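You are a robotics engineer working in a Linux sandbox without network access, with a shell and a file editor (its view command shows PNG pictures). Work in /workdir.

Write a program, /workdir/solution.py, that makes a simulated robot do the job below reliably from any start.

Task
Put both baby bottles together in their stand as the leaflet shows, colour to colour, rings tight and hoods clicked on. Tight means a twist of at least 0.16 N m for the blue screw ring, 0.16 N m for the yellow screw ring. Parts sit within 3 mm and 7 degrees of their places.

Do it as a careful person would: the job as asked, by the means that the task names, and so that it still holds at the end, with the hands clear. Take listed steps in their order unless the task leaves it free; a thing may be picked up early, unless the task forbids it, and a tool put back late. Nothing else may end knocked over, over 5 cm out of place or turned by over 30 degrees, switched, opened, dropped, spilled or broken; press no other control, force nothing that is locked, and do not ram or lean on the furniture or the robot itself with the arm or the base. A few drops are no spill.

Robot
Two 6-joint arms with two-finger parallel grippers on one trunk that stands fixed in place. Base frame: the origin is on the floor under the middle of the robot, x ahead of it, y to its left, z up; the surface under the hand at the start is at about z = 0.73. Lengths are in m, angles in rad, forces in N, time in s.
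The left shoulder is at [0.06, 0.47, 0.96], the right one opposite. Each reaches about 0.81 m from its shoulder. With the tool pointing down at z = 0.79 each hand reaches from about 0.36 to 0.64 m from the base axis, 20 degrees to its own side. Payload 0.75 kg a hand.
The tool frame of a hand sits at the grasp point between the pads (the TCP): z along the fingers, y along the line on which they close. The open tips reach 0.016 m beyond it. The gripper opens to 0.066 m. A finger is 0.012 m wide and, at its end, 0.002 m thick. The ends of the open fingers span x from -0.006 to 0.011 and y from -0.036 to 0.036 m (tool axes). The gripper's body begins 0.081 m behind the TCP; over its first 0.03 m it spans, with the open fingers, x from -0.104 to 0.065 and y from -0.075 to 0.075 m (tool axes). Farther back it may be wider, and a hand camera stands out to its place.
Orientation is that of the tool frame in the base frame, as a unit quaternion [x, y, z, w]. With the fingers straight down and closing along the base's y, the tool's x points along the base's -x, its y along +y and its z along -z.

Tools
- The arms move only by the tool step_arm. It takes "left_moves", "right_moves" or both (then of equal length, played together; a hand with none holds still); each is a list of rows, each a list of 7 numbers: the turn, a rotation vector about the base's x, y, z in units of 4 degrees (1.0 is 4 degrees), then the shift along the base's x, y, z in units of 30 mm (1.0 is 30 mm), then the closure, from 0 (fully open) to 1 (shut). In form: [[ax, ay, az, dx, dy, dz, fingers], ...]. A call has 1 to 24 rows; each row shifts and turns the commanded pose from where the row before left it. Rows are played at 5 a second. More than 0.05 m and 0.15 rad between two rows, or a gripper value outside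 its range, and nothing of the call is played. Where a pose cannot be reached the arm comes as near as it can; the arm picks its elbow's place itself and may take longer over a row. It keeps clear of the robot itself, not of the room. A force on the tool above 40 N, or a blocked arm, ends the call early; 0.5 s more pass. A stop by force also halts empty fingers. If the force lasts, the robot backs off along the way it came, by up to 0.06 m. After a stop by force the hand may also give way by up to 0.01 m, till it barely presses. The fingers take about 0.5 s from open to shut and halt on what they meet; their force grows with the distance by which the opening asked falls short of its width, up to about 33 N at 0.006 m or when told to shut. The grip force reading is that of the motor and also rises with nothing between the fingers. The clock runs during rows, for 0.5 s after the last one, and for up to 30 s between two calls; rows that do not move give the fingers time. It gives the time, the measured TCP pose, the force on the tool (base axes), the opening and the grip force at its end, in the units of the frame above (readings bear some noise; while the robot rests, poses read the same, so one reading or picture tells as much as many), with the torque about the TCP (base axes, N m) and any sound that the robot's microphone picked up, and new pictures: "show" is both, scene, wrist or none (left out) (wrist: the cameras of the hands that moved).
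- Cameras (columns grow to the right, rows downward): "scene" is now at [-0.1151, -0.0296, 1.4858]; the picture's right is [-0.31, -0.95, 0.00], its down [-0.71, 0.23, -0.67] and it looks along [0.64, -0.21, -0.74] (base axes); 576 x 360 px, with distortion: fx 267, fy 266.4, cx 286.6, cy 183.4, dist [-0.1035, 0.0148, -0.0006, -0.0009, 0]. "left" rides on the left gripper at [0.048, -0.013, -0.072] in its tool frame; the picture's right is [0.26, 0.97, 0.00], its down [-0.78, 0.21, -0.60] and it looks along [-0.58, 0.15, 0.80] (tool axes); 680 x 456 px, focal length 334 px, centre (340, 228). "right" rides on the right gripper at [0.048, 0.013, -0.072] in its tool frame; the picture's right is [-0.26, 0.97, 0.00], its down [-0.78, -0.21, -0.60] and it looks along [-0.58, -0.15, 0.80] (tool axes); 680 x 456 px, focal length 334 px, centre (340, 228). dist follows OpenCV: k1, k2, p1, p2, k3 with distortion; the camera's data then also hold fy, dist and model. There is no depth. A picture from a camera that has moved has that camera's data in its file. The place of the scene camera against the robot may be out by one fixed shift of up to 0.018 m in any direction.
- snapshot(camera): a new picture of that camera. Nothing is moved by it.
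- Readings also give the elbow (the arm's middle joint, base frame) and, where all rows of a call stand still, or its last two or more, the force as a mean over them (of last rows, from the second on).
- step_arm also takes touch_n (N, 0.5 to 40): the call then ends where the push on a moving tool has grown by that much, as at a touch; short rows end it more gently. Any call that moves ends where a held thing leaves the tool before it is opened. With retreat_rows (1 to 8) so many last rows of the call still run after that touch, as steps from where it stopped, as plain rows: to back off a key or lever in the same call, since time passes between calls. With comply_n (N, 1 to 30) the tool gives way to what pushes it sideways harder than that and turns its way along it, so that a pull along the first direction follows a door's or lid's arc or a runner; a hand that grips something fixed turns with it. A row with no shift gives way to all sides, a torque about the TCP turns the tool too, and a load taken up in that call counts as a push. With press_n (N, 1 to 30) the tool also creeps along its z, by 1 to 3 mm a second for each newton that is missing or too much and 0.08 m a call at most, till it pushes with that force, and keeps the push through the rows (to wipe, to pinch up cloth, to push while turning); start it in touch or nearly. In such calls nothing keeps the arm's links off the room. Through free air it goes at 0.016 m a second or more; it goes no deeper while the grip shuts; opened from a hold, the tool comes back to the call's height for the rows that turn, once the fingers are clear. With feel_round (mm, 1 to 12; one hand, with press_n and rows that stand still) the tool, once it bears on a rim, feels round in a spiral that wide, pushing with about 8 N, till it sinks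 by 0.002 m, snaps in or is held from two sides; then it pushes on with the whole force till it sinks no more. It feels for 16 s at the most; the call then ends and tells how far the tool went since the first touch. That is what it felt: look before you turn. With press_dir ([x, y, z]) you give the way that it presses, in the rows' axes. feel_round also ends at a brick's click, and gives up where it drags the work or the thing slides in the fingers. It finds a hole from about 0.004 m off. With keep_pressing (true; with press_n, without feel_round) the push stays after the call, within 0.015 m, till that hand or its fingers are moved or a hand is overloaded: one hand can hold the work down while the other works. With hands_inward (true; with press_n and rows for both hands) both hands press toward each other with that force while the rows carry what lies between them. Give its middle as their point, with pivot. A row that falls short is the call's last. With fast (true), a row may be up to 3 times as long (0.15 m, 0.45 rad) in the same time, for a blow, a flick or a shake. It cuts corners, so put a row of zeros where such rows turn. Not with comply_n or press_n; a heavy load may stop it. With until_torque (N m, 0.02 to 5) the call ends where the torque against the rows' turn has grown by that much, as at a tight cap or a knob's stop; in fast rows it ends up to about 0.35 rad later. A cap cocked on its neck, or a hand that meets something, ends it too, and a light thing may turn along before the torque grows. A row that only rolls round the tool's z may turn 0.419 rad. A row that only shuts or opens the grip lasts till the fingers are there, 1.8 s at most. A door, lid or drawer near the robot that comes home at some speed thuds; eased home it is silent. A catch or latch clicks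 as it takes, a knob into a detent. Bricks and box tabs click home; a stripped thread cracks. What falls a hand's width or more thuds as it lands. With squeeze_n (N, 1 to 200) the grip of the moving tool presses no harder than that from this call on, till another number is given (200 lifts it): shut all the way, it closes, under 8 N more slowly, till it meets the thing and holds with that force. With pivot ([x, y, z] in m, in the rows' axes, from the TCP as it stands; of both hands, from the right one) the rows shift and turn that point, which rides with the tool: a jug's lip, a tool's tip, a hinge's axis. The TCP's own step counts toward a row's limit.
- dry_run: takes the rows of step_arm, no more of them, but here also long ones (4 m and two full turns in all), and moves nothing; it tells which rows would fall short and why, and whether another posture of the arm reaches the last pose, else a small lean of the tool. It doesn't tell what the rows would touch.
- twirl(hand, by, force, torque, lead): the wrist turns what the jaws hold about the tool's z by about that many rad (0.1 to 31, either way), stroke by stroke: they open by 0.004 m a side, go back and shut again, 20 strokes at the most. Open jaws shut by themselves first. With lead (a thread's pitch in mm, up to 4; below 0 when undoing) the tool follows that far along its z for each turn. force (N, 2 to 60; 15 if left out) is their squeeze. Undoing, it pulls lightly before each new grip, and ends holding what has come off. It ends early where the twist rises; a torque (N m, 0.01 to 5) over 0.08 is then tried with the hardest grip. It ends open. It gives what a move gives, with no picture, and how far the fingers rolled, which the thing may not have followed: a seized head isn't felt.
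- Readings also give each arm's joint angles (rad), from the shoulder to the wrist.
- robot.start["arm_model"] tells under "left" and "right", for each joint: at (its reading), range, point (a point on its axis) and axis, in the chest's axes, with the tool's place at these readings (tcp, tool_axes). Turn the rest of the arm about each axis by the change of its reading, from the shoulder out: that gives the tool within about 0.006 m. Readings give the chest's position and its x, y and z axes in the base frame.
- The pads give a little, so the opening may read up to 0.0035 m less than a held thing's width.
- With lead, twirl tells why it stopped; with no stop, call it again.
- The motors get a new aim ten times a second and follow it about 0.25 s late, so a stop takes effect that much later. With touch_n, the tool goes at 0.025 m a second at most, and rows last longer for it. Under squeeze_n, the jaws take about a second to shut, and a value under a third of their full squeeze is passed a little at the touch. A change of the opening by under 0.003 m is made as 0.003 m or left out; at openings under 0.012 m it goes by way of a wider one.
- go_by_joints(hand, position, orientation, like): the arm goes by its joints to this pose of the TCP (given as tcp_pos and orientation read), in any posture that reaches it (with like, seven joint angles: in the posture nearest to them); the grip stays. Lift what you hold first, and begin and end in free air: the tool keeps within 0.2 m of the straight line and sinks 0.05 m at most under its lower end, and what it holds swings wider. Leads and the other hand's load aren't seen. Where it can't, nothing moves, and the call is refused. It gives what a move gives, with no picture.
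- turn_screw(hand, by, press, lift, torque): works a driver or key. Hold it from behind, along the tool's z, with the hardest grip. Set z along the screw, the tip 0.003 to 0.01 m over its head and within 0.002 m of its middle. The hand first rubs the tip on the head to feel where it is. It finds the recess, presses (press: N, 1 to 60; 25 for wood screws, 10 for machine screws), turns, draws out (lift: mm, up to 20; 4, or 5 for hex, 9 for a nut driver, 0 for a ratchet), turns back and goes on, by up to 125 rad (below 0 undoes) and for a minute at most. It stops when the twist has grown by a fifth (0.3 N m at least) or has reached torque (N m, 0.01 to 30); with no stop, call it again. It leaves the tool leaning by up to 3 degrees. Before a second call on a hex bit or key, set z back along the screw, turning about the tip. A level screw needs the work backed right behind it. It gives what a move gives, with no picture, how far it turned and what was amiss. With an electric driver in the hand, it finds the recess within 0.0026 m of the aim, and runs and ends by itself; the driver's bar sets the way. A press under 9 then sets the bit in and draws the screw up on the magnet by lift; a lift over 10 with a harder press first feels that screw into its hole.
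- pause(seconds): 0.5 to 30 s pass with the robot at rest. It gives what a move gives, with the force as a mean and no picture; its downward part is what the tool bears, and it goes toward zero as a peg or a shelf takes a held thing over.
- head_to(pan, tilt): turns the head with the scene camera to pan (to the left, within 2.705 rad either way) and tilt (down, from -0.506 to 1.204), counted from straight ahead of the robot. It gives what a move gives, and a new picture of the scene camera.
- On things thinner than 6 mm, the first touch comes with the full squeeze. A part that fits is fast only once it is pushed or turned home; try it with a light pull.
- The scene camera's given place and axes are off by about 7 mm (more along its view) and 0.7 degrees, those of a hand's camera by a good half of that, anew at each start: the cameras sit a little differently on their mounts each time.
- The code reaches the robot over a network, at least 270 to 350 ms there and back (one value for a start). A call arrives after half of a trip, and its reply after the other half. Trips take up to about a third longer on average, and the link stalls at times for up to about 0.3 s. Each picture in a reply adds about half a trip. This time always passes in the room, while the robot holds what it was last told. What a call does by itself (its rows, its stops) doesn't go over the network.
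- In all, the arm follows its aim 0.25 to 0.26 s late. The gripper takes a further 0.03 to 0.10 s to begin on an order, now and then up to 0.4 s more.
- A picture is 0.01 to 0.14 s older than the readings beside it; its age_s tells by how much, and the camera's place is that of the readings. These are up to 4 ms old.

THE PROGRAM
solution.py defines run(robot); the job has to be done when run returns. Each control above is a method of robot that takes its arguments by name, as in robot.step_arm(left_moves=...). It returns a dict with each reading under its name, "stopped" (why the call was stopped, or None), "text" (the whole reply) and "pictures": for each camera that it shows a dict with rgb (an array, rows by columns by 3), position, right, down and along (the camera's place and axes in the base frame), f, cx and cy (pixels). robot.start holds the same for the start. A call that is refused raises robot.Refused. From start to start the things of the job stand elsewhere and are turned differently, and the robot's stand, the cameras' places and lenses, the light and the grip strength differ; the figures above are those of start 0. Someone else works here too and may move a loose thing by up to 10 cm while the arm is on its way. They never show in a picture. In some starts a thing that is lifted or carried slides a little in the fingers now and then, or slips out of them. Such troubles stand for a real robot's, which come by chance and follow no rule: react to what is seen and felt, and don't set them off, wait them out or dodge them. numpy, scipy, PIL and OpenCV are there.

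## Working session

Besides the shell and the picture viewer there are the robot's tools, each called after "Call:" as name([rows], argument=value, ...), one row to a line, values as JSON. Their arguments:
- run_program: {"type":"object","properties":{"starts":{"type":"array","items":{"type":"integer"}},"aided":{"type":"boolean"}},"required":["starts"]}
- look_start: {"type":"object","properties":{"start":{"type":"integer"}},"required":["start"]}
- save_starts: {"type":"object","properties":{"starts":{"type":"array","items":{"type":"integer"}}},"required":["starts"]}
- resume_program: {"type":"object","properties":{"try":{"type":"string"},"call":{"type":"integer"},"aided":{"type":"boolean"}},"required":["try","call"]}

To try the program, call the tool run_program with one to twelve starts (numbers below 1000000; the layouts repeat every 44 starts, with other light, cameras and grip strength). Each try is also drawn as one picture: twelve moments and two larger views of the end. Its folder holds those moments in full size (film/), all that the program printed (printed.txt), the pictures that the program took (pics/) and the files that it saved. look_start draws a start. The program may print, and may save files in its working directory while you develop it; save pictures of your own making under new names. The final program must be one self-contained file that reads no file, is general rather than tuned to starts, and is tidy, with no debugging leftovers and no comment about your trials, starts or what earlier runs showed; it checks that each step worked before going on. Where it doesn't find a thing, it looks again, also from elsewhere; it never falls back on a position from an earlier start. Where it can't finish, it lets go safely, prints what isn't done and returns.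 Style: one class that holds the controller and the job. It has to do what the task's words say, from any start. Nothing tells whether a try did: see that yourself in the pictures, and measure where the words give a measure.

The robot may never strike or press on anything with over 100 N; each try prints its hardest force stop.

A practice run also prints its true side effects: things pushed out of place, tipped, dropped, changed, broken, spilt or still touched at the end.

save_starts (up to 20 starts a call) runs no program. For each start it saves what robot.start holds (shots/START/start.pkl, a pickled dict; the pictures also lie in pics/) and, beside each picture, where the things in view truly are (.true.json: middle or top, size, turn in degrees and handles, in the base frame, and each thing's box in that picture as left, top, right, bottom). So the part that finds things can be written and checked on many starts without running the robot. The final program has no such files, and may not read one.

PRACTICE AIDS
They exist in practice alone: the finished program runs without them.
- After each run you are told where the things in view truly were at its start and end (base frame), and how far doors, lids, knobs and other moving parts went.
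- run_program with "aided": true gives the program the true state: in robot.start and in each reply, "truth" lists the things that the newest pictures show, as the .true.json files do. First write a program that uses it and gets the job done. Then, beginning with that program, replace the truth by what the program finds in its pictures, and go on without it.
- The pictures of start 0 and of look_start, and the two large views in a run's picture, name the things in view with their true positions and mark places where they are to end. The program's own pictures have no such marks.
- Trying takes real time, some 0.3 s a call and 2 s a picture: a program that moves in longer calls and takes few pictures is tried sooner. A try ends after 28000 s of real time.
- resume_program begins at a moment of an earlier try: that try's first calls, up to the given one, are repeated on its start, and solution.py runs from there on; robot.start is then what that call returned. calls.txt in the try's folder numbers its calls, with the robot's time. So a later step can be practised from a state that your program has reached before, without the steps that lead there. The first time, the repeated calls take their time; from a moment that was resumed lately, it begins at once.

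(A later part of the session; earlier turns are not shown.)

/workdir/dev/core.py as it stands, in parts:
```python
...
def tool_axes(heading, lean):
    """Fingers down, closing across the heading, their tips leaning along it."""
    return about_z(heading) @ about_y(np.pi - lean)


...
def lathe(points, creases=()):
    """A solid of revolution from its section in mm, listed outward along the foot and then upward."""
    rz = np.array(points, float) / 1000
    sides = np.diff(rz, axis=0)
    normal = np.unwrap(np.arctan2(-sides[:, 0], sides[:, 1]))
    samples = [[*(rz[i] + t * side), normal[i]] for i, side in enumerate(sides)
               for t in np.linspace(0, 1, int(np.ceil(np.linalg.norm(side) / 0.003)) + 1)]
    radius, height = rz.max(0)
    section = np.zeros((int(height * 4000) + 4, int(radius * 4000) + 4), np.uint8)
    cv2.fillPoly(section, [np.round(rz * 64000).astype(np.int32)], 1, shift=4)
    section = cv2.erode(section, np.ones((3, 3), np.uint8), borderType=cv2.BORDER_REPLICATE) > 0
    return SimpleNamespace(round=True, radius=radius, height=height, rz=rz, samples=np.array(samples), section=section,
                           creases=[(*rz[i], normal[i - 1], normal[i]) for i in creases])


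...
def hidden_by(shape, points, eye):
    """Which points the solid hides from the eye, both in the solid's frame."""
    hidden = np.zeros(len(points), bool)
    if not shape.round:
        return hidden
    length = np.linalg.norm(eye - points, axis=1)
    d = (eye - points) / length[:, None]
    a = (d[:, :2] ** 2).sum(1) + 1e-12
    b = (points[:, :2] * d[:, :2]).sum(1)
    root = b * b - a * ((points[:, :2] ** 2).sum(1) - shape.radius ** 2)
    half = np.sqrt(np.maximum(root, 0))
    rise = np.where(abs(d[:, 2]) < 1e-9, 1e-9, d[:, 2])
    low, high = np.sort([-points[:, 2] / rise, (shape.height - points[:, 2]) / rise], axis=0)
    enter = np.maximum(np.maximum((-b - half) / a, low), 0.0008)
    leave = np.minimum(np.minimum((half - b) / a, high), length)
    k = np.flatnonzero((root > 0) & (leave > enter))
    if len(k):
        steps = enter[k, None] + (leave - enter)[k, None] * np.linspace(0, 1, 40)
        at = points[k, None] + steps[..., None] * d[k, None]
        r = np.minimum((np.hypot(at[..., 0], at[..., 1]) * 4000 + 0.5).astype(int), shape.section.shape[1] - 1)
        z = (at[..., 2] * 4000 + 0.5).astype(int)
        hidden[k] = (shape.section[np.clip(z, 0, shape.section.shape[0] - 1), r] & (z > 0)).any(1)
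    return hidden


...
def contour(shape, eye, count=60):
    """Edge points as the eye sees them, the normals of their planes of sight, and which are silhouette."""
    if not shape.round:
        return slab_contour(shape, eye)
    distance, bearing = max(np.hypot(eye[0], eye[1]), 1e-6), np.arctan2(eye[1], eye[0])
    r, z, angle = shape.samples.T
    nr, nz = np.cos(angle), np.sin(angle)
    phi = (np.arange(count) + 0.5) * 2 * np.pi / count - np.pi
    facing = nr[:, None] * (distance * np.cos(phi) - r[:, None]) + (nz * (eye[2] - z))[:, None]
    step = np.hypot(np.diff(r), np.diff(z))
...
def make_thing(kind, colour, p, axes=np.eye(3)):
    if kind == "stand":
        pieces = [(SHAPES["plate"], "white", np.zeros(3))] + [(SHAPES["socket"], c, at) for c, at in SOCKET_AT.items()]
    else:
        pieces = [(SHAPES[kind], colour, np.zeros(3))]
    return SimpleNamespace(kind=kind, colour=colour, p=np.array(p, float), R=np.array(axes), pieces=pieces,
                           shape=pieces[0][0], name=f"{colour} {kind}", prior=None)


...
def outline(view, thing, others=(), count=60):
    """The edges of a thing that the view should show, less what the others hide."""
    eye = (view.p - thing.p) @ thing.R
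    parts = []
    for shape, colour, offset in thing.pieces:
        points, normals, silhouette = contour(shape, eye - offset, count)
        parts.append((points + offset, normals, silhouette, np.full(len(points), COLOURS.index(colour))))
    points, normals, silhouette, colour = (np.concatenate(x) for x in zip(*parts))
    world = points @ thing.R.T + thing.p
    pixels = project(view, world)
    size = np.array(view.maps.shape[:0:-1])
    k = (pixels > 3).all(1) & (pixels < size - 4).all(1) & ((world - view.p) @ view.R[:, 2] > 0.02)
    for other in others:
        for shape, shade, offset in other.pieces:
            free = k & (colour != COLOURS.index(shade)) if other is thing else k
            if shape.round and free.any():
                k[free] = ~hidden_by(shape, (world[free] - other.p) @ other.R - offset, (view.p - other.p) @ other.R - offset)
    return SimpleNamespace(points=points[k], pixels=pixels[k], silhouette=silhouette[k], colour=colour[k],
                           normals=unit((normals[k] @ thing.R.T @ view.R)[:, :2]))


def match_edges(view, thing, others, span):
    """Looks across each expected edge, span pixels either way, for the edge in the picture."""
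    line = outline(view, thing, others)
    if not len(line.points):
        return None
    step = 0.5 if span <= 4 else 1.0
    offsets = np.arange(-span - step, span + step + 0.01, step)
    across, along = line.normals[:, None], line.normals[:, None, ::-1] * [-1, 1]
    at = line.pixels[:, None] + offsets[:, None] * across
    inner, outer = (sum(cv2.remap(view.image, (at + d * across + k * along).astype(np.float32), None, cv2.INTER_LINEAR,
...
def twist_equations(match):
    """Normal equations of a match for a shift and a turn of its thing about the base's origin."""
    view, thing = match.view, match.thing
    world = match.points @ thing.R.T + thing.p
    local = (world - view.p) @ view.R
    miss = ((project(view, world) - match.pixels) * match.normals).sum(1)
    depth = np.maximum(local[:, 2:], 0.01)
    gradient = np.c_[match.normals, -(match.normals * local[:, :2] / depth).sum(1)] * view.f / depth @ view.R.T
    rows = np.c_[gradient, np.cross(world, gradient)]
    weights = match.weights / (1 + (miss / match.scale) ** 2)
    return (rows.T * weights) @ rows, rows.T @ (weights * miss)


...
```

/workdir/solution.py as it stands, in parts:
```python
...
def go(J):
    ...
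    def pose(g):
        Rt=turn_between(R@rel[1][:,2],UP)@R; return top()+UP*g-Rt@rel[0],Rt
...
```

```bash
mkdir -p /workdir/dev && cd /workdir && cat > dev/p1.py <<'E'
"""Puts two baby bottles together in their stand: bottles, teats, screw rings, hoods.

The hand cameras calibrate the arms against the parts. Every part is then fitted to the pictures
as a solid of revolution: before it is gripped, while it is held, and after it is let go.
"""
from types import SimpleNamespace

import cv2
import numpy as np
from scipy.spatial.transform import Rotation

UP = np.array([0.0, 0.0, 1.0])
TABLE_Z, BOARD_Z = 0.73, 0.74
WORK_AREA = np.array([[0.16, -0.66], [0.70, 0.45]])

SHOULDER = {"left": np.array([0.06, 0.47, 0.96]), "right": np.array([0.06, -0.47, 0.96])}
PARK = {"left": np.array([0.30, 0.44, 1.05]), "right": np.array([0.30, -0.47, 1.05])}
UPPER_ARM, FOREARM, HAND, UPPER_ARM_BEND = 0.30594, 0.30, 0.1997, 0.1974
REACH, FINGERTIP, OPENING = 0.593, 0.016, 0.066
JOINT_RANGE = np.array([[-2.2, -0.3, 0.1, -1.9, 0.3, -2.85], [2.2, 1.2, 2.6, 1.9, 2.1, 2.85]])
SAG = np.array([0, 0.013, 0.004, 0, 0, 0])
STIFFNESS = np.array([120.0, 230.0, 200.0, 25.0, 40.0, 15.0])
# Joint offsets, the camera's shift and turn on its mount, the shift of the arm's base.
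CALIBRATION_SPREAD = np.array([.012, .008, .008, .04, .04, .05] + [.004] * 3 + [.007] * 3 + [.007, .004, .002])

COLOURS = ("blue", "yellow", "tan", "green", "white", "dark")
DARK = COLOURS.index("dark")
SOCKET_AT = {"blue": np.array([0, 0.055, 0.008]), "yellow": np.array([0, -0.055, 0.008])}

# In the leaflet's order. Heights count from the part's foot: low is where the fingertips end, and the fingers cross
# the axis a depth behind their tips. Seat is the height over the bottle's foot at which the part is let go; it is
# lined up for the last time at gap over that, and is clear of everything under it at clear.
PARTS = {
    "bottle": SimpleNamespace(low=0.058, depth=0.012, width=0.054, squeeze=20, seat=0.0, gap=0.036, clear=0.045,
                              within=0.0012, rests=(1.57, np.pi)),
    "teat": SimpleNamespace(low=0.0125, depth=0.003, width=0.0316, squeeze=6, seat=0.1058, gap=0.011, clear=0.035,
                            within=0.0008, rests=(0.96, 1.97)),
    "ring": SimpleNamespace(low=0.003, depth=0.003, width=0.054, squeeze=20, seat=0.107, gap=0.014, clear=0.056,
                            within=0.0006, rests=(1.57, np.pi)),
    "hood": SimpleNamespace(low=0.008, depth=0.010, width=0.0528, squeeze=10, seat=0.1148, gap=0.012, clear=0.050,
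                            within=0.0006, rests=(1.57, np.pi)),
}
COLLAR = SimpleNamespace(low=0.0152, depth=0.001, width=0.0465)
RING_HOME, PITCH, SCREW_PRESS = 0.1005, 0.003, 28.0


# Geometry

def unit(v):
    return v / np.maximum(np.linalg.norm(v, axis=-1, keepdims=True), 1e-12)


def sigmoid(x):
    return 1 / (1 + np.exp(-np.clip(x, -30, 30)))


def turn(vector):
    return cv2.Rodrigues(np.asarray(vector, float))[0]


def turn_of(matrix):
    return Rotation.from_matrix(matrix).as_rotvec()


def about_y(a):
    c, s = np.cos(a), np.sin(a)
    return np.array([[c, 0, s], [0, 1, 0], [-s, 0, c]])


def about_z(a):
    c, s = np.cos(a), np.sin(a)
    return np.array([[c, -s, 0], [s, c, 0], [0, 0, 1]])


def turn_between(a, b):
    axis = np.cross(a, b)
    if np.linalg.norm(axis) < 1e-9:
        return np.eye(3) if a @ b > 0 else about_y(np.pi)
    return turn(unit(axis) * np.arctan2(np.linalg.norm(axis), a @ b))


def tilt_of(axes):
    return np.arccos(np.clip(axes[2, 2], -1, 1))


def compose(a, b):
    """The pose b, given in the frame a, in the frame that a is given in. A pose is a point and axes."""
    return a[0] + a[1] @ b[0], a[1] @ b[1]


def invert(pose):
    return -pose[0] @ pose[1], pose[1].T


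def raised(pose, height):
    return pose[0] + height * UP, pose[1]


def bearing(hand, p):
    return np.arctan2(p[1] - SHOULDER[hand][1], p[0] - SHOULDER[hand][0])


# The arm

def tool_axes(heading, lean):
    """Fingers down, closing across the heading, their tips leaning along it."""
    return about_z(heading) @ about_y(np.pi - lean)


def grasp_of(hold, lean):
    """The tool's pose in the frame of a part that it grips."""
    depth = max(hold.depth, 0.009 * np.sin(lean) ** 4)
    crossing = hold.low + 0.006 * abs(np.sin(lean)) + depth * max(np.cos(lean), 0)
    axes = tool_axes(0, lean)
    return crossing * UP - (FINGERTIP - depth) * axes[:, 2], axes


def forward(hand, q):
    waist = about_z(q[0])
    forearm = waist @ about_y(q[1] + q[2])
    axes = forearm @ about_z(q[3]) @ about_y(q[4]) @ about_z(q[5])
    elbow = SHOULDER[hand] + UPPER_ARM * waist @ about_y(q[1] + UPPER_ARM_BEND)[:, 2]
    return elbow + FOREARM * forearm[:, 2] + HAND * axes[:, 2], axes


def inverse(hand, p, axes):
    wrist = p - HAND * axes[:, 2] - SHOULDER[hand]
    d = np.clip(np.linalg.norm(wrist), 0.05, UPPER_ARM + FOREARM - 0.003)
    waist = np.arctan2(wrist[1], wrist[0])
    slope = np.arctan2(np.hypot(wrist[0], wrist[1]), wrist[2])
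    upper = slope - np.arccos((UPPER_ARM ** 2 + d * d - FOREARM ** 2) / (2 * UPPER_ARM * d))
    fore = slope + np.arccos((FOREARM ** 2 + d * d - UPPER_ARM ** 2) / (2 * FOREARM * d))
    rest = (about_z(waist) @ about_y(fore)).T @ axes
    roll, pitch = np.arctan2(rest[1, 2], rest[0, 2]), np.arccos(np.clip(rest[2, 2], -1, 1))
    rest = (about_z(roll) @ about_y(pitch)).T @ rest
    shoulder = upper - UPPER_ARM_BEND
    return np.array([waist, shoulder, fore - shoulder, roll, pitch, np.arctan2(rest[1, 0], rest[0, 0])])


def jacobian(hand, q):
    p, axes = forward(hand, q)
    moved = [forward(hand, q + d) for d in np.eye(6) * 1e-5]
    return np.column_stack([np.r_[a - p, turn_of(b @ axes.T)] for a, b in moved]) / 1e-5


def camera_mount(hand):
    side = 1 if hand == "right" else -1
    right, along = unit(np.array([-0.256 * side, 0.9666, 0])), unit(np.array([-0.5767, -0.153 * side, 0.8027]))
    down = unit(np.cross(along, right))
    return np.array([0.0485, 0.013 * side, -0.0724]), np.column_stack([np.cross(down, along), down, along])


def gripper_points():
    """Points that span the open gripper, in its tool frame."""
    fingers = [(x, side * (OPENING / 2 + thick), FINGERTIP - s) for s in np.arange(0, 0.09, 0.011) for side in (-1, 1)
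               for x in (-0.006 - 0.15 * s, 0.006 + 0.25 * s) for thick in (0, 0.003 + 0.38 * s)]
    boxes = [((-0.035, -0.075, -0.12), (0.035, 0.075, -0.081)), ((-0.104, -0.045, -0.13), (0.04, 0.045, -0.081)),
             ((0.035, -0.035, -0.12), (0.07, 0.035, -0.068)), ((-0.05, -0.04, -0.22), (0.04, 0.04, -0.13))]
    grids = [np.meshgrid(*(np.linspace(a, b, 2 + int((b - a) / 0.03)) for a, b in zip(*box))) for box in boxes]
    return np.vstack([fingers] + [np.reshape(grid, (3, -1)).T for grid in grids])


GRIPPER = gripper_points()


# The things

def lathe(points, creases=()):
    """A solid of revolution from its section in mm, listed outward along the foot and then upward."""
    rz = np.array(points, float) / 1000
    sides = np.diff(rz, axis=0)
    normal = np.unwrap(np.arctan2(-sides[:, 0], sides[:, 1]))
    samples = [[*(rz[i] + t * side), normal[i]] for i, side in enumerate(sides)
               for t in np.linspace(0, 1, int(np.ceil(np.linalg.norm(side) / 0.003)) + 1)]
    radius, height = rz.max(0)
    section = np.zeros((int(height * 4000) + 4, int(radius * 4000) + 4), np.uint8)
    cv2.fillPoly(section, [np.round(rz * 64000).astype(np.int32)], 1, shift=4)
    section = cv2.erode(section, np.ones((3, 3), np.uint8), borderType=cv2.BORDER_REPLICATE) > 0
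    hull = [(r * np.cos(a), r * np.sin(a), z) for r, z in rz if r > 0 for a in np.arange(12) * np.pi / 6]
    return SimpleNamespace(round=True, radius=radius, height=height, samples=np.array(samples), section=section,
                           hull=np.array(hull), creases=[(*rz[i], normal[i - 1], normal[i]) for i in creases])


def slab(length, width, height):
    return SimpleNamespace(round=False, half=np.array([length, width]) / 2000, height=height / 1000)


SHAPES = {
    "bottle": lathe([(0, 0), (24, 0), (27, 3), (27, 89.5), (21.2, 101), (21.2, 112), (18.8, 112), (18.8, 4), (0, 4)], (5, 6)),
    "teat": lathe([(0, 0), (17, 0), (17, 6.4), (21.4, 6.4), (21.4, 9.5), (15.8, 9.5), (15.8, 20), (14.1, 26.2), (10.4, 31),
                   (5.5, 33.5), (6.4, 43.5), (5.4, 47.1), (2.9, 49.1), (0, 49.5)], (4,)),
    "ring": lathe([(22.5, 15.3), (22.5, 0), (27.1, 0), (27.1, 14), (23.6, 14), (23.6, 21), (16.5, 21), (16.5, 15.3),
                   (22.5, 15.3)], (3, 5, 6)),
    "hood": lathe([(0, 0), (26.6, 0), (26.1, 30), (21, 42.3), (13.5, 47.5), (0, 48)]),
    "socket": lathe([(28, 0), (31.5, 0), (31.5, 30), (28, 30), (28, 0)], (2, 3)),
    "stand": slab(90, 200, 8),
    "board": slab(300, 560, 10),
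}


def make_thing(kind, colour, p=(0, 0, 0), axes=np.eye(3)):
    pieces = [(SHAPES[kind], colour, np.zeros(3))]
    if kind == "stand":
        pieces += [(SHAPES["socket"], shade, at) for shade, at in SOCKET_AT.items()]
    return SimpleNamespace(kind=kind, colour=colour, name=f"{colour} {kind}", p=np.array(p, float), R=np.array(axes),
                           shape=SHAPES[kind], pieces=pieces, squash=np.ones(3), prior=None)


def middle_of(thing):
    return thing.p + thing.R[:, 2] * thing.shape.height / 2


def lowest(thing):
    return thing.p[2] + (thing.shape.hull @ thing.R[2]).min()


def highest(thing):
    return max(thing.p[2] + ((shape.hull + offset) @ thing.R[2]).max() for shape, _, offset in thing.pieces if shape.round)


def set_prior(thing, shift, tilt):
    """How far a thing may be from its present pose, along and about its own axes, in m and rad."""
    spread = np.r_[np.broadcast_to(shift, 3), np.broadcast_to(tilt, 2), 1e-3 if thing.shape.round else 0.1]
    thing.prior = thing.p.copy(), thing.R.copy(), spread


def distance_to(thing, points):
    """The least distance of the points from the boxes and cylinders that enclose a thing."""
    least = np.inf
    for shape, _, offset in thing.pieces:
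        local = (points - thing.p) @ thing.R - offset
        aside = np.hypot(local[:, 0], local[:, 1]) - shape.radius if shape.round else (abs(local[:, :2]) - shape.half).max(1)
        beyond = abs(local[:, 2] - shape.height / 2) - shape.height / 2
        least = min(least, np.where((aside > 0) & (beyond > 0), np.hypot(aside, beyond), np.maximum(aside, beyond)).min())
    return least


def hidden_by(shape, points, eye):
    """Which points the solid hides from the eye, both in the solid's frame."""
    hidden = np.zeros(len(points), bool)
    length = np.linalg.norm(eye - points, axis=1)
    d = (eye - points) / length[:, None]
    a = (d[:, :2] ** 2).sum(1) + 1e-12
    b = (points[:, :2] * d[:, :2]).sum(1)
    root = b * b - a * ((points[:, :2] ** 2).sum(1) - shape.radius ** 2)
    half = np.sqrt(np.maximum(root, 0))
    rise = np.where(abs(d[:, 2]) < 1e-9, 1e-9, d[:, 2])
    low, high = np.sort([-points[:, 2] / rise, (shape.height - points[:, 2]) / rise], axis=0)
    enter = np.maximum(np.maximum((-b - half) / a, low), 0.0008)
    leave = np.minimum(np.minimum((half - b) / a, high), length)
    k = np.flatnonzero((root > 0) & (leave > enter))
    if len(k):
        steps = enter[k, None] + (leave - enter)[k, None] * np.linspace(0, 1, 40)
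        at = points[k, None] + steps[..., None] * d[k, None]
        r = np.minimum((np.hypot(at[..., 0], at[..., 1]) * 4000 + 0.5).astype(int), shape.section.shape[1] - 1)
        z = (at[..., 2] * 4000 + 0.5).astype(int)
        hidden[k] = (shape.section[np.clip(z, 0, shape.section.shape[0] - 1), r] & (z > 0)).any(1)
    return hidden


def slab_contour(shape, eye):
    points, normals = [], []
    for axis in (0, 1):
        for side in (-1, 1):
            if side * eye[axis] < shape.half[axis]:
                along = np.arange(0.008 - shape.half[1 - axis], shape.half[1 - axis] - 0.007, 0.006)
                edge = np.full((len(along), 3), shape.height)
                edge[:, axis], edge[:, 1 - axis] = side * shape.half[axis], along
                normal = unit(np.cross(np.eye(3)[1 - axis], edge - eye))
                points.append(edge)
                normals.append(normal * np.sign(normal[:, axis] * side)[:, None])
    points = np.vstack(points)
    return points, np.vstack(normals), np.ones(len(points), bool)


def contour(shape, eye, count):
    """Edge points as the eye sees them, the normals of their planes of sight, and which are silhouette."""
    if not shape.round:
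        return slab_contour(shape, eye)
    distance, facing_eye = max(np.hypot(eye[0], eye[1]), 1e-6), np.arctan2(eye[1], eye[0])
    r, z, angle = shape.samples.T
    nr, nz = np.cos(angle), np.sin(angle)
    phi = (np.arange(count) + 0.5) * 2 * np.pi / count - np.pi
    facing = nr[:, None] * (distance * np.cos(phi) - r[:, None]) + (nz * (eye[2] - z))[:, None]
    step = np.hypot(np.diff(r), np.diff(z))
    i, j = np.nonzero((facing[:-1] * facing[1:] < 0) & ((step < 1e-9) & (np.diff(angle) > 0))[:, None])
    t = facing[i, j] / (facing[i, j] - facing[i + 1, j])
    cosine = (nr * r - nz * (eye[2] - z)) / np.maximum(nr * distance, 1e-9)
    k = np.flatnonzero((abs(cosine) < 1) & (np.r_[0, step] > 1e-9))
    at = np.r_[i, k, k]
    around = np.r_[phi[j], np.arccos(cosine[k]), -np.arccos(cosine[k])] + facing_eye
    outward = np.r_[nr[i] * (1 - t) + nr[i + 1] * t, nr[k], nr[k]]
    upward = np.r_[nz[i] * (1 - t) + nz[i + 1] * t, nz[k], nz[k]]
    points = [np.column_stack([r[at] * np.cos(around), r[at] * np.sin(around), z[at]])]
    normals = [unit(np.column_stack([outward * np.cos(around), outward * np.sin(around), upward]))]
    for radius, height, *faces in shape.creases:
        seen = [np.cos(a) * (distance * np.cos(phi) - radius) + np.sin(a) * (eye[2] - height) > 0 for a in faces]
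        around = phi[seen[0] & seen[1]] + facing_eye
        circle = np.column_stack([radius * np.cos(around), radius * np.sin(around), np.full(len(around), height)])
        points.append(circle)
        normals.append(unit(np.cross(np.cross(UP, circle), circle - eye)))
    silhouette = np.arange(sum(map(len, points))) < len(at)
    points, normals = np.vstack(points), np.vstack(normals)
    k = ~hidden_by(shape, points + normals * silhouette[:, None] * 0.0002, eye)
    return points[k], normals[k], silhouette[k]


# Pictures

def colour_maps(rgb):
    """How much each pixel looks like each of COLOURS, from 0 to 255, once the light's cast is taken out."""
    smooth = cv2.GaussianBlur(rgb.astype(np.float32), (0, 0), 1.0)
    logs, light = np.log(smooth + 5), smooth.mean(2)
    red, blue = logs[..., 0] - logs[..., 1], logs[..., 2] - logs[..., 1]
    grey = (abs(red - 0.03) < 0.13) & (abs(blue + 0.1) < 0.14)
    grey &= light > 0.6 * np.percentile(light[::4, ::4], 97)
    cast = (np.median(red[grey]), np.median(blue[grey])) if grey.sum() > 2000 else (0.03, -0.1)
    red, blue = red - np.float32(cast[0]), blue - np.float32(cast[1])
    light = light / np.float32(np.percentile(light[grey], 70) if grey.sum() > 2000 else 125)
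    vivid = sigmoid((np.hypot(red, blue) - 0.2) / 0.03) * sigmoid((light - 0.13) / 0.015)
    maps = [sigmoid((blue - red - 0.3) / 0.04) * sigmoid((blue - 0.04) / 0.03),
            sigmoid((-blue - 0.44) / 0.04) * sigmoid((red + 0.06) / 0.03),
            sigmoid((red - 0.11) / 0.015) * sigmoid((blue + 0.48) / 0.03) * sigmoid((-blue - 0.17) / 0.03),
            sigmoid((-red - 0.17) / 0.03) * sigmoid((-0.03 - blue) / 0.03),
            sigmoid((light - 0.5) / 0.05) * (1 - vivid),
            sigmoid((0.32 - light) / 0.025) * (1 - vivid)]
    return (np.array(maps) * 255).astype(np.uint8)


def project(view, points):
    local = (points - view.p) @ view.R
    return local[..., :2] / np.maximum(local[..., 2:], 1e-3) * view.f + view.centre


def on_level(view, pixels, z):
    """Where the rays through these pixels reach the height z."""
    rays = np.column_stack([(pixels - view.centre) / view.f, np.ones(len(pixels))]) @ view.R.T
    return view.p + rays * (z - view.p[2]) / np.minimum(rays[:, 2:], -1e-3)


def pixels_per_metre(view, p):
    return view.f / max((p - view.p) @ view.R[:, 2], 0.06)


def likeness(view, colour, pixels):
    """The colour maps at these pixels, from 0 to 1; outside the picture all counts as hidden."""
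    x, y = np.rint(pixels[..., 0]).astype(int), np.rint(pixels[..., 1]).astype(int)
    height, width = view.maps.shape[1:]
    inside = (x >= 0) & (y >= 0) & (x < width) & (y < height)
    value = view.maps[colour, np.clip(y, 0, height - 1), np.clip(x, 0, width - 1)] / np.float32(255)
    return np.where(inside, value, np.equal(colour, DARK))


def covered(view, things, margin=5):
    """The pixels that the round pieces of these things take up."""
    mask = np.zeros(view.maps.shape[1:], np.uint8)
    for thing in things:
        for shape, _, offset in thing.pieces:
            if shape.round and (thing.p + thing.R @ offset - view.p) @ view.R[:, 2] > 0.02:
                pixels = project(view, (shape.hull + offset) @ thing.R.T + thing.p)
                cv2.fillConvexPoly(mask, cv2.convexHull(np.clip(pixels, -5000, 5000).astype(np.int32)), 1)
    return cv2.dilate(mask, np.ones((2 * margin + 1,) * 2, np.uint8)) > 0


def outline(view, thing, others=(), count=60):
    """The edges of a thing that the view should show, less what the others hide."""
    eye = (view.p - thing.p) @ thing.R / thing.squash
    parts = []
    for shape, colour, offset in thing.pieces:
        points, normals, silhouette = contour(shape, eye - offset, count)
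        parts.append((points + offset, normals, silhouette, np.full(len(points), COLOURS.index(colour)),
                      np.full(len(points), len(parts))))
    points, normals, silhouette, colour, piece = (np.concatenate(x) for x in zip(*parts))
    points, normals = points * thing.squash, normals / thing.squash
    world = points @ thing.R.T + thing.p
    pixels = project(view, world)
    size = np.array(view.maps.shape[:0:-1])
    k = (pixels > 3).all(1) & (pixels < size - 4).all(1) & ((world - view.p) @ view.R[:, 2] > 0.02)
    sight = unit(thing.p - view.p)
    for other in [thing] + [other for other in others if other is not thing]:
        if thing.shape.round and np.linalg.norm(np.cross(other.p - view.p, sight)) > 0.2:
            continue
        for index, (shape, _, offset) in enumerate(other.pieces):
            free = k & (piece != index) if other is thing else k
            if shape.round and free.any():
                k[free] = ~hidden_by(shape, (world[free] - other.p) @ other.R - offset, (view.p - other.p) @ other.R - offset)
    return SimpleNamespace(points=points[k], pixels=pixels[k], silhouette=silhouette[k], colour=colour[k],
                           normals=unit((normals[k] @ thing.R.T @ view.R)[:, :2]))


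def match_edges(view, thing, others, span):
    """Looks across each expected edge, span pixels either way, for the edge in the picture."""
    line = outline(view, thing, others)
    if not len(line.points):
        return None
    step = 0.5 if span <= 4 else 1.0
    offsets = np.arange(-span - step, span + step + 0.01, step)
    across, along = line.normals[:, None], line.normals[:, None, ::-1] * [-1, 1]
    at = line.pixels[:, None] + offsets[:, None] * across
    inner, outer = (sum(cv2.remap(view.image, (at + d * across + k * along).astype(np.float32), None, cv2.INTER_LINEAR,
                                  borderMode=cv2.BORDER_REPLICATE) / np.float32(300) for k in (-1.5, 0, 1.5)) for d in (-0.8, 0.8))
    slope = np.linalg.norm(inner - outer, axis=2)
    contrast = slope / (np.linalg.norm(inner + outer, axis=2) / 2 + 30)
    own_inside, own_outside = (likeness(view, line.colour[:, None], at + d * across) for d in (-2.5, 2.5))
    clear = 1 - likeness(view, DARK, at + 3 * across)
    plausible = own_inside * np.where(line.silhouette[:, None], (1 - 0.6 * own_outside) * clear, own_outside)
    peak = np.zeros(slope.shape, bool)
    peak[:, 1:-1] = (slope[:, 1:-1] >= slope[:, :-2]) & (slope[:, 1:-1] > slope[:, 2:])
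    score = peak * plausible * np.minimum(contrast / 0.12, 1 + contrast) * np.exp(-0.5 * (offsets / span) ** 2)
    i, j = np.arange(len(at)), np.clip(score.argmax(1), 1, len(offsets) - 2)
    before, top, after = slope[i, j - 1], slope[i, j], slope[i, j + 1]
    shift = offsets[j] + step * np.clip(0.5 * (before - after) / np.minimum(before - 2 * top + after, -1e-6), -0.5, 0.5)
    k = score[i, j] > 0.12
    visible = line.silhouette & (likeness(view, DARK, line.pixels + 3 * line.normals) < 0.5)
    weights = np.minimum(score[i, j], 1)[k]
    return SimpleNamespace(view=view, thing=thing, points=line.points[k], normals=line.normals[k], scale=span / 4,
                           pixels=(line.pixels + shift[:, None] * line.normals)[k],
                           weights=weights * 4 / max(1, np.sqrt(weights.sum() / 12)) / max(1, span / 2) ** 2,
                           expected=visible.sum(), confirmed=(visible & k & (abs(shift) < 1.8)).sum())


def match_blob(view, thing, others, distance):
    """The shift in the picture, by up to that distance, at which the thing's silhouette best encloses its colour."""
    line = outline(view, thing, others, 32)
    k = np.flatnonzero(line.silhouette & (line.colour < 3))
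    if len(k) < 12:
        return None
    k = k[::1 + len(k) // 70]
    span = min(distance * pixels_per_metre(view, thing.p), 80)
    step = max(2, span / 12)
    steps = np.arange(-(span // step), span // step + 1) * step
    shifts = np.stack(np.meshgrid(steps, steps), -1).reshape(-1, 1, 2)
    inner, outer = (line.pixels[k] + d * max(3, step) * line.normals[k] + shifts for d in (-1, 1))
    score = ((likeness(view, line.colour[k], inner) - likeness(view, line.colour[k], outer))
             * (1 - likeness(view, DARK, outer))).mean(1)
    best = np.argmax(score - 0.05 * (shifts[:, 0] ** 2).sum(1) / span ** 2)
    if score[best] < 0.25:
        return None
    middle = line.points[k].mean(0)
    pixel = project(view, middle @ thing.R.T + thing.p) + shifts[best, 0]
    return SimpleNamespace(view=view, thing=thing, points=np.array([middle] * 2), normals=np.eye(2), scale=2 * step,
                           pixels=np.array([pixel] * 2), weights=np.full(2, score[best] / 4), score=score[best],
                           shift=shifts[best, 0], count=line.silhouette.sum())


def twist_equations(match):
    """Normal equations of a match for a shift and a turn of its thing about the base's origin."""
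    view, thing = match.view, match.thing
    world = match.points @ thing.R.T + thing.p
    local = (world - view.p) @ view.R
    miss = ((project(view, world) - match.pixels) * match.normals).sum(1)
    depth = np.maximum(local[:, 2:], 0.01)
    slant = -(match.normals * local[:, :2] / depth).sum(1)
    gradient = np.column_stack([match.normals, slant]) * view.f / depth @ view.R.T
    rows = np.column_stack([gradient, np.cross(world, gradient)])
    weights = match.weights / (1 + (miss / match.scale) ** 2)
    return (rows.T * weights) @ rows, rows.T @ (weights * miss)


def twist_about(p, axes):
    """Maps a shift of p along the given axes and a turn about them to a twist about the origin."""
    return np.block([[axes, np.cross(p, axes.T).T], [np.zeros((3, 3)), axes]])


E
```

```text
(no output)
```

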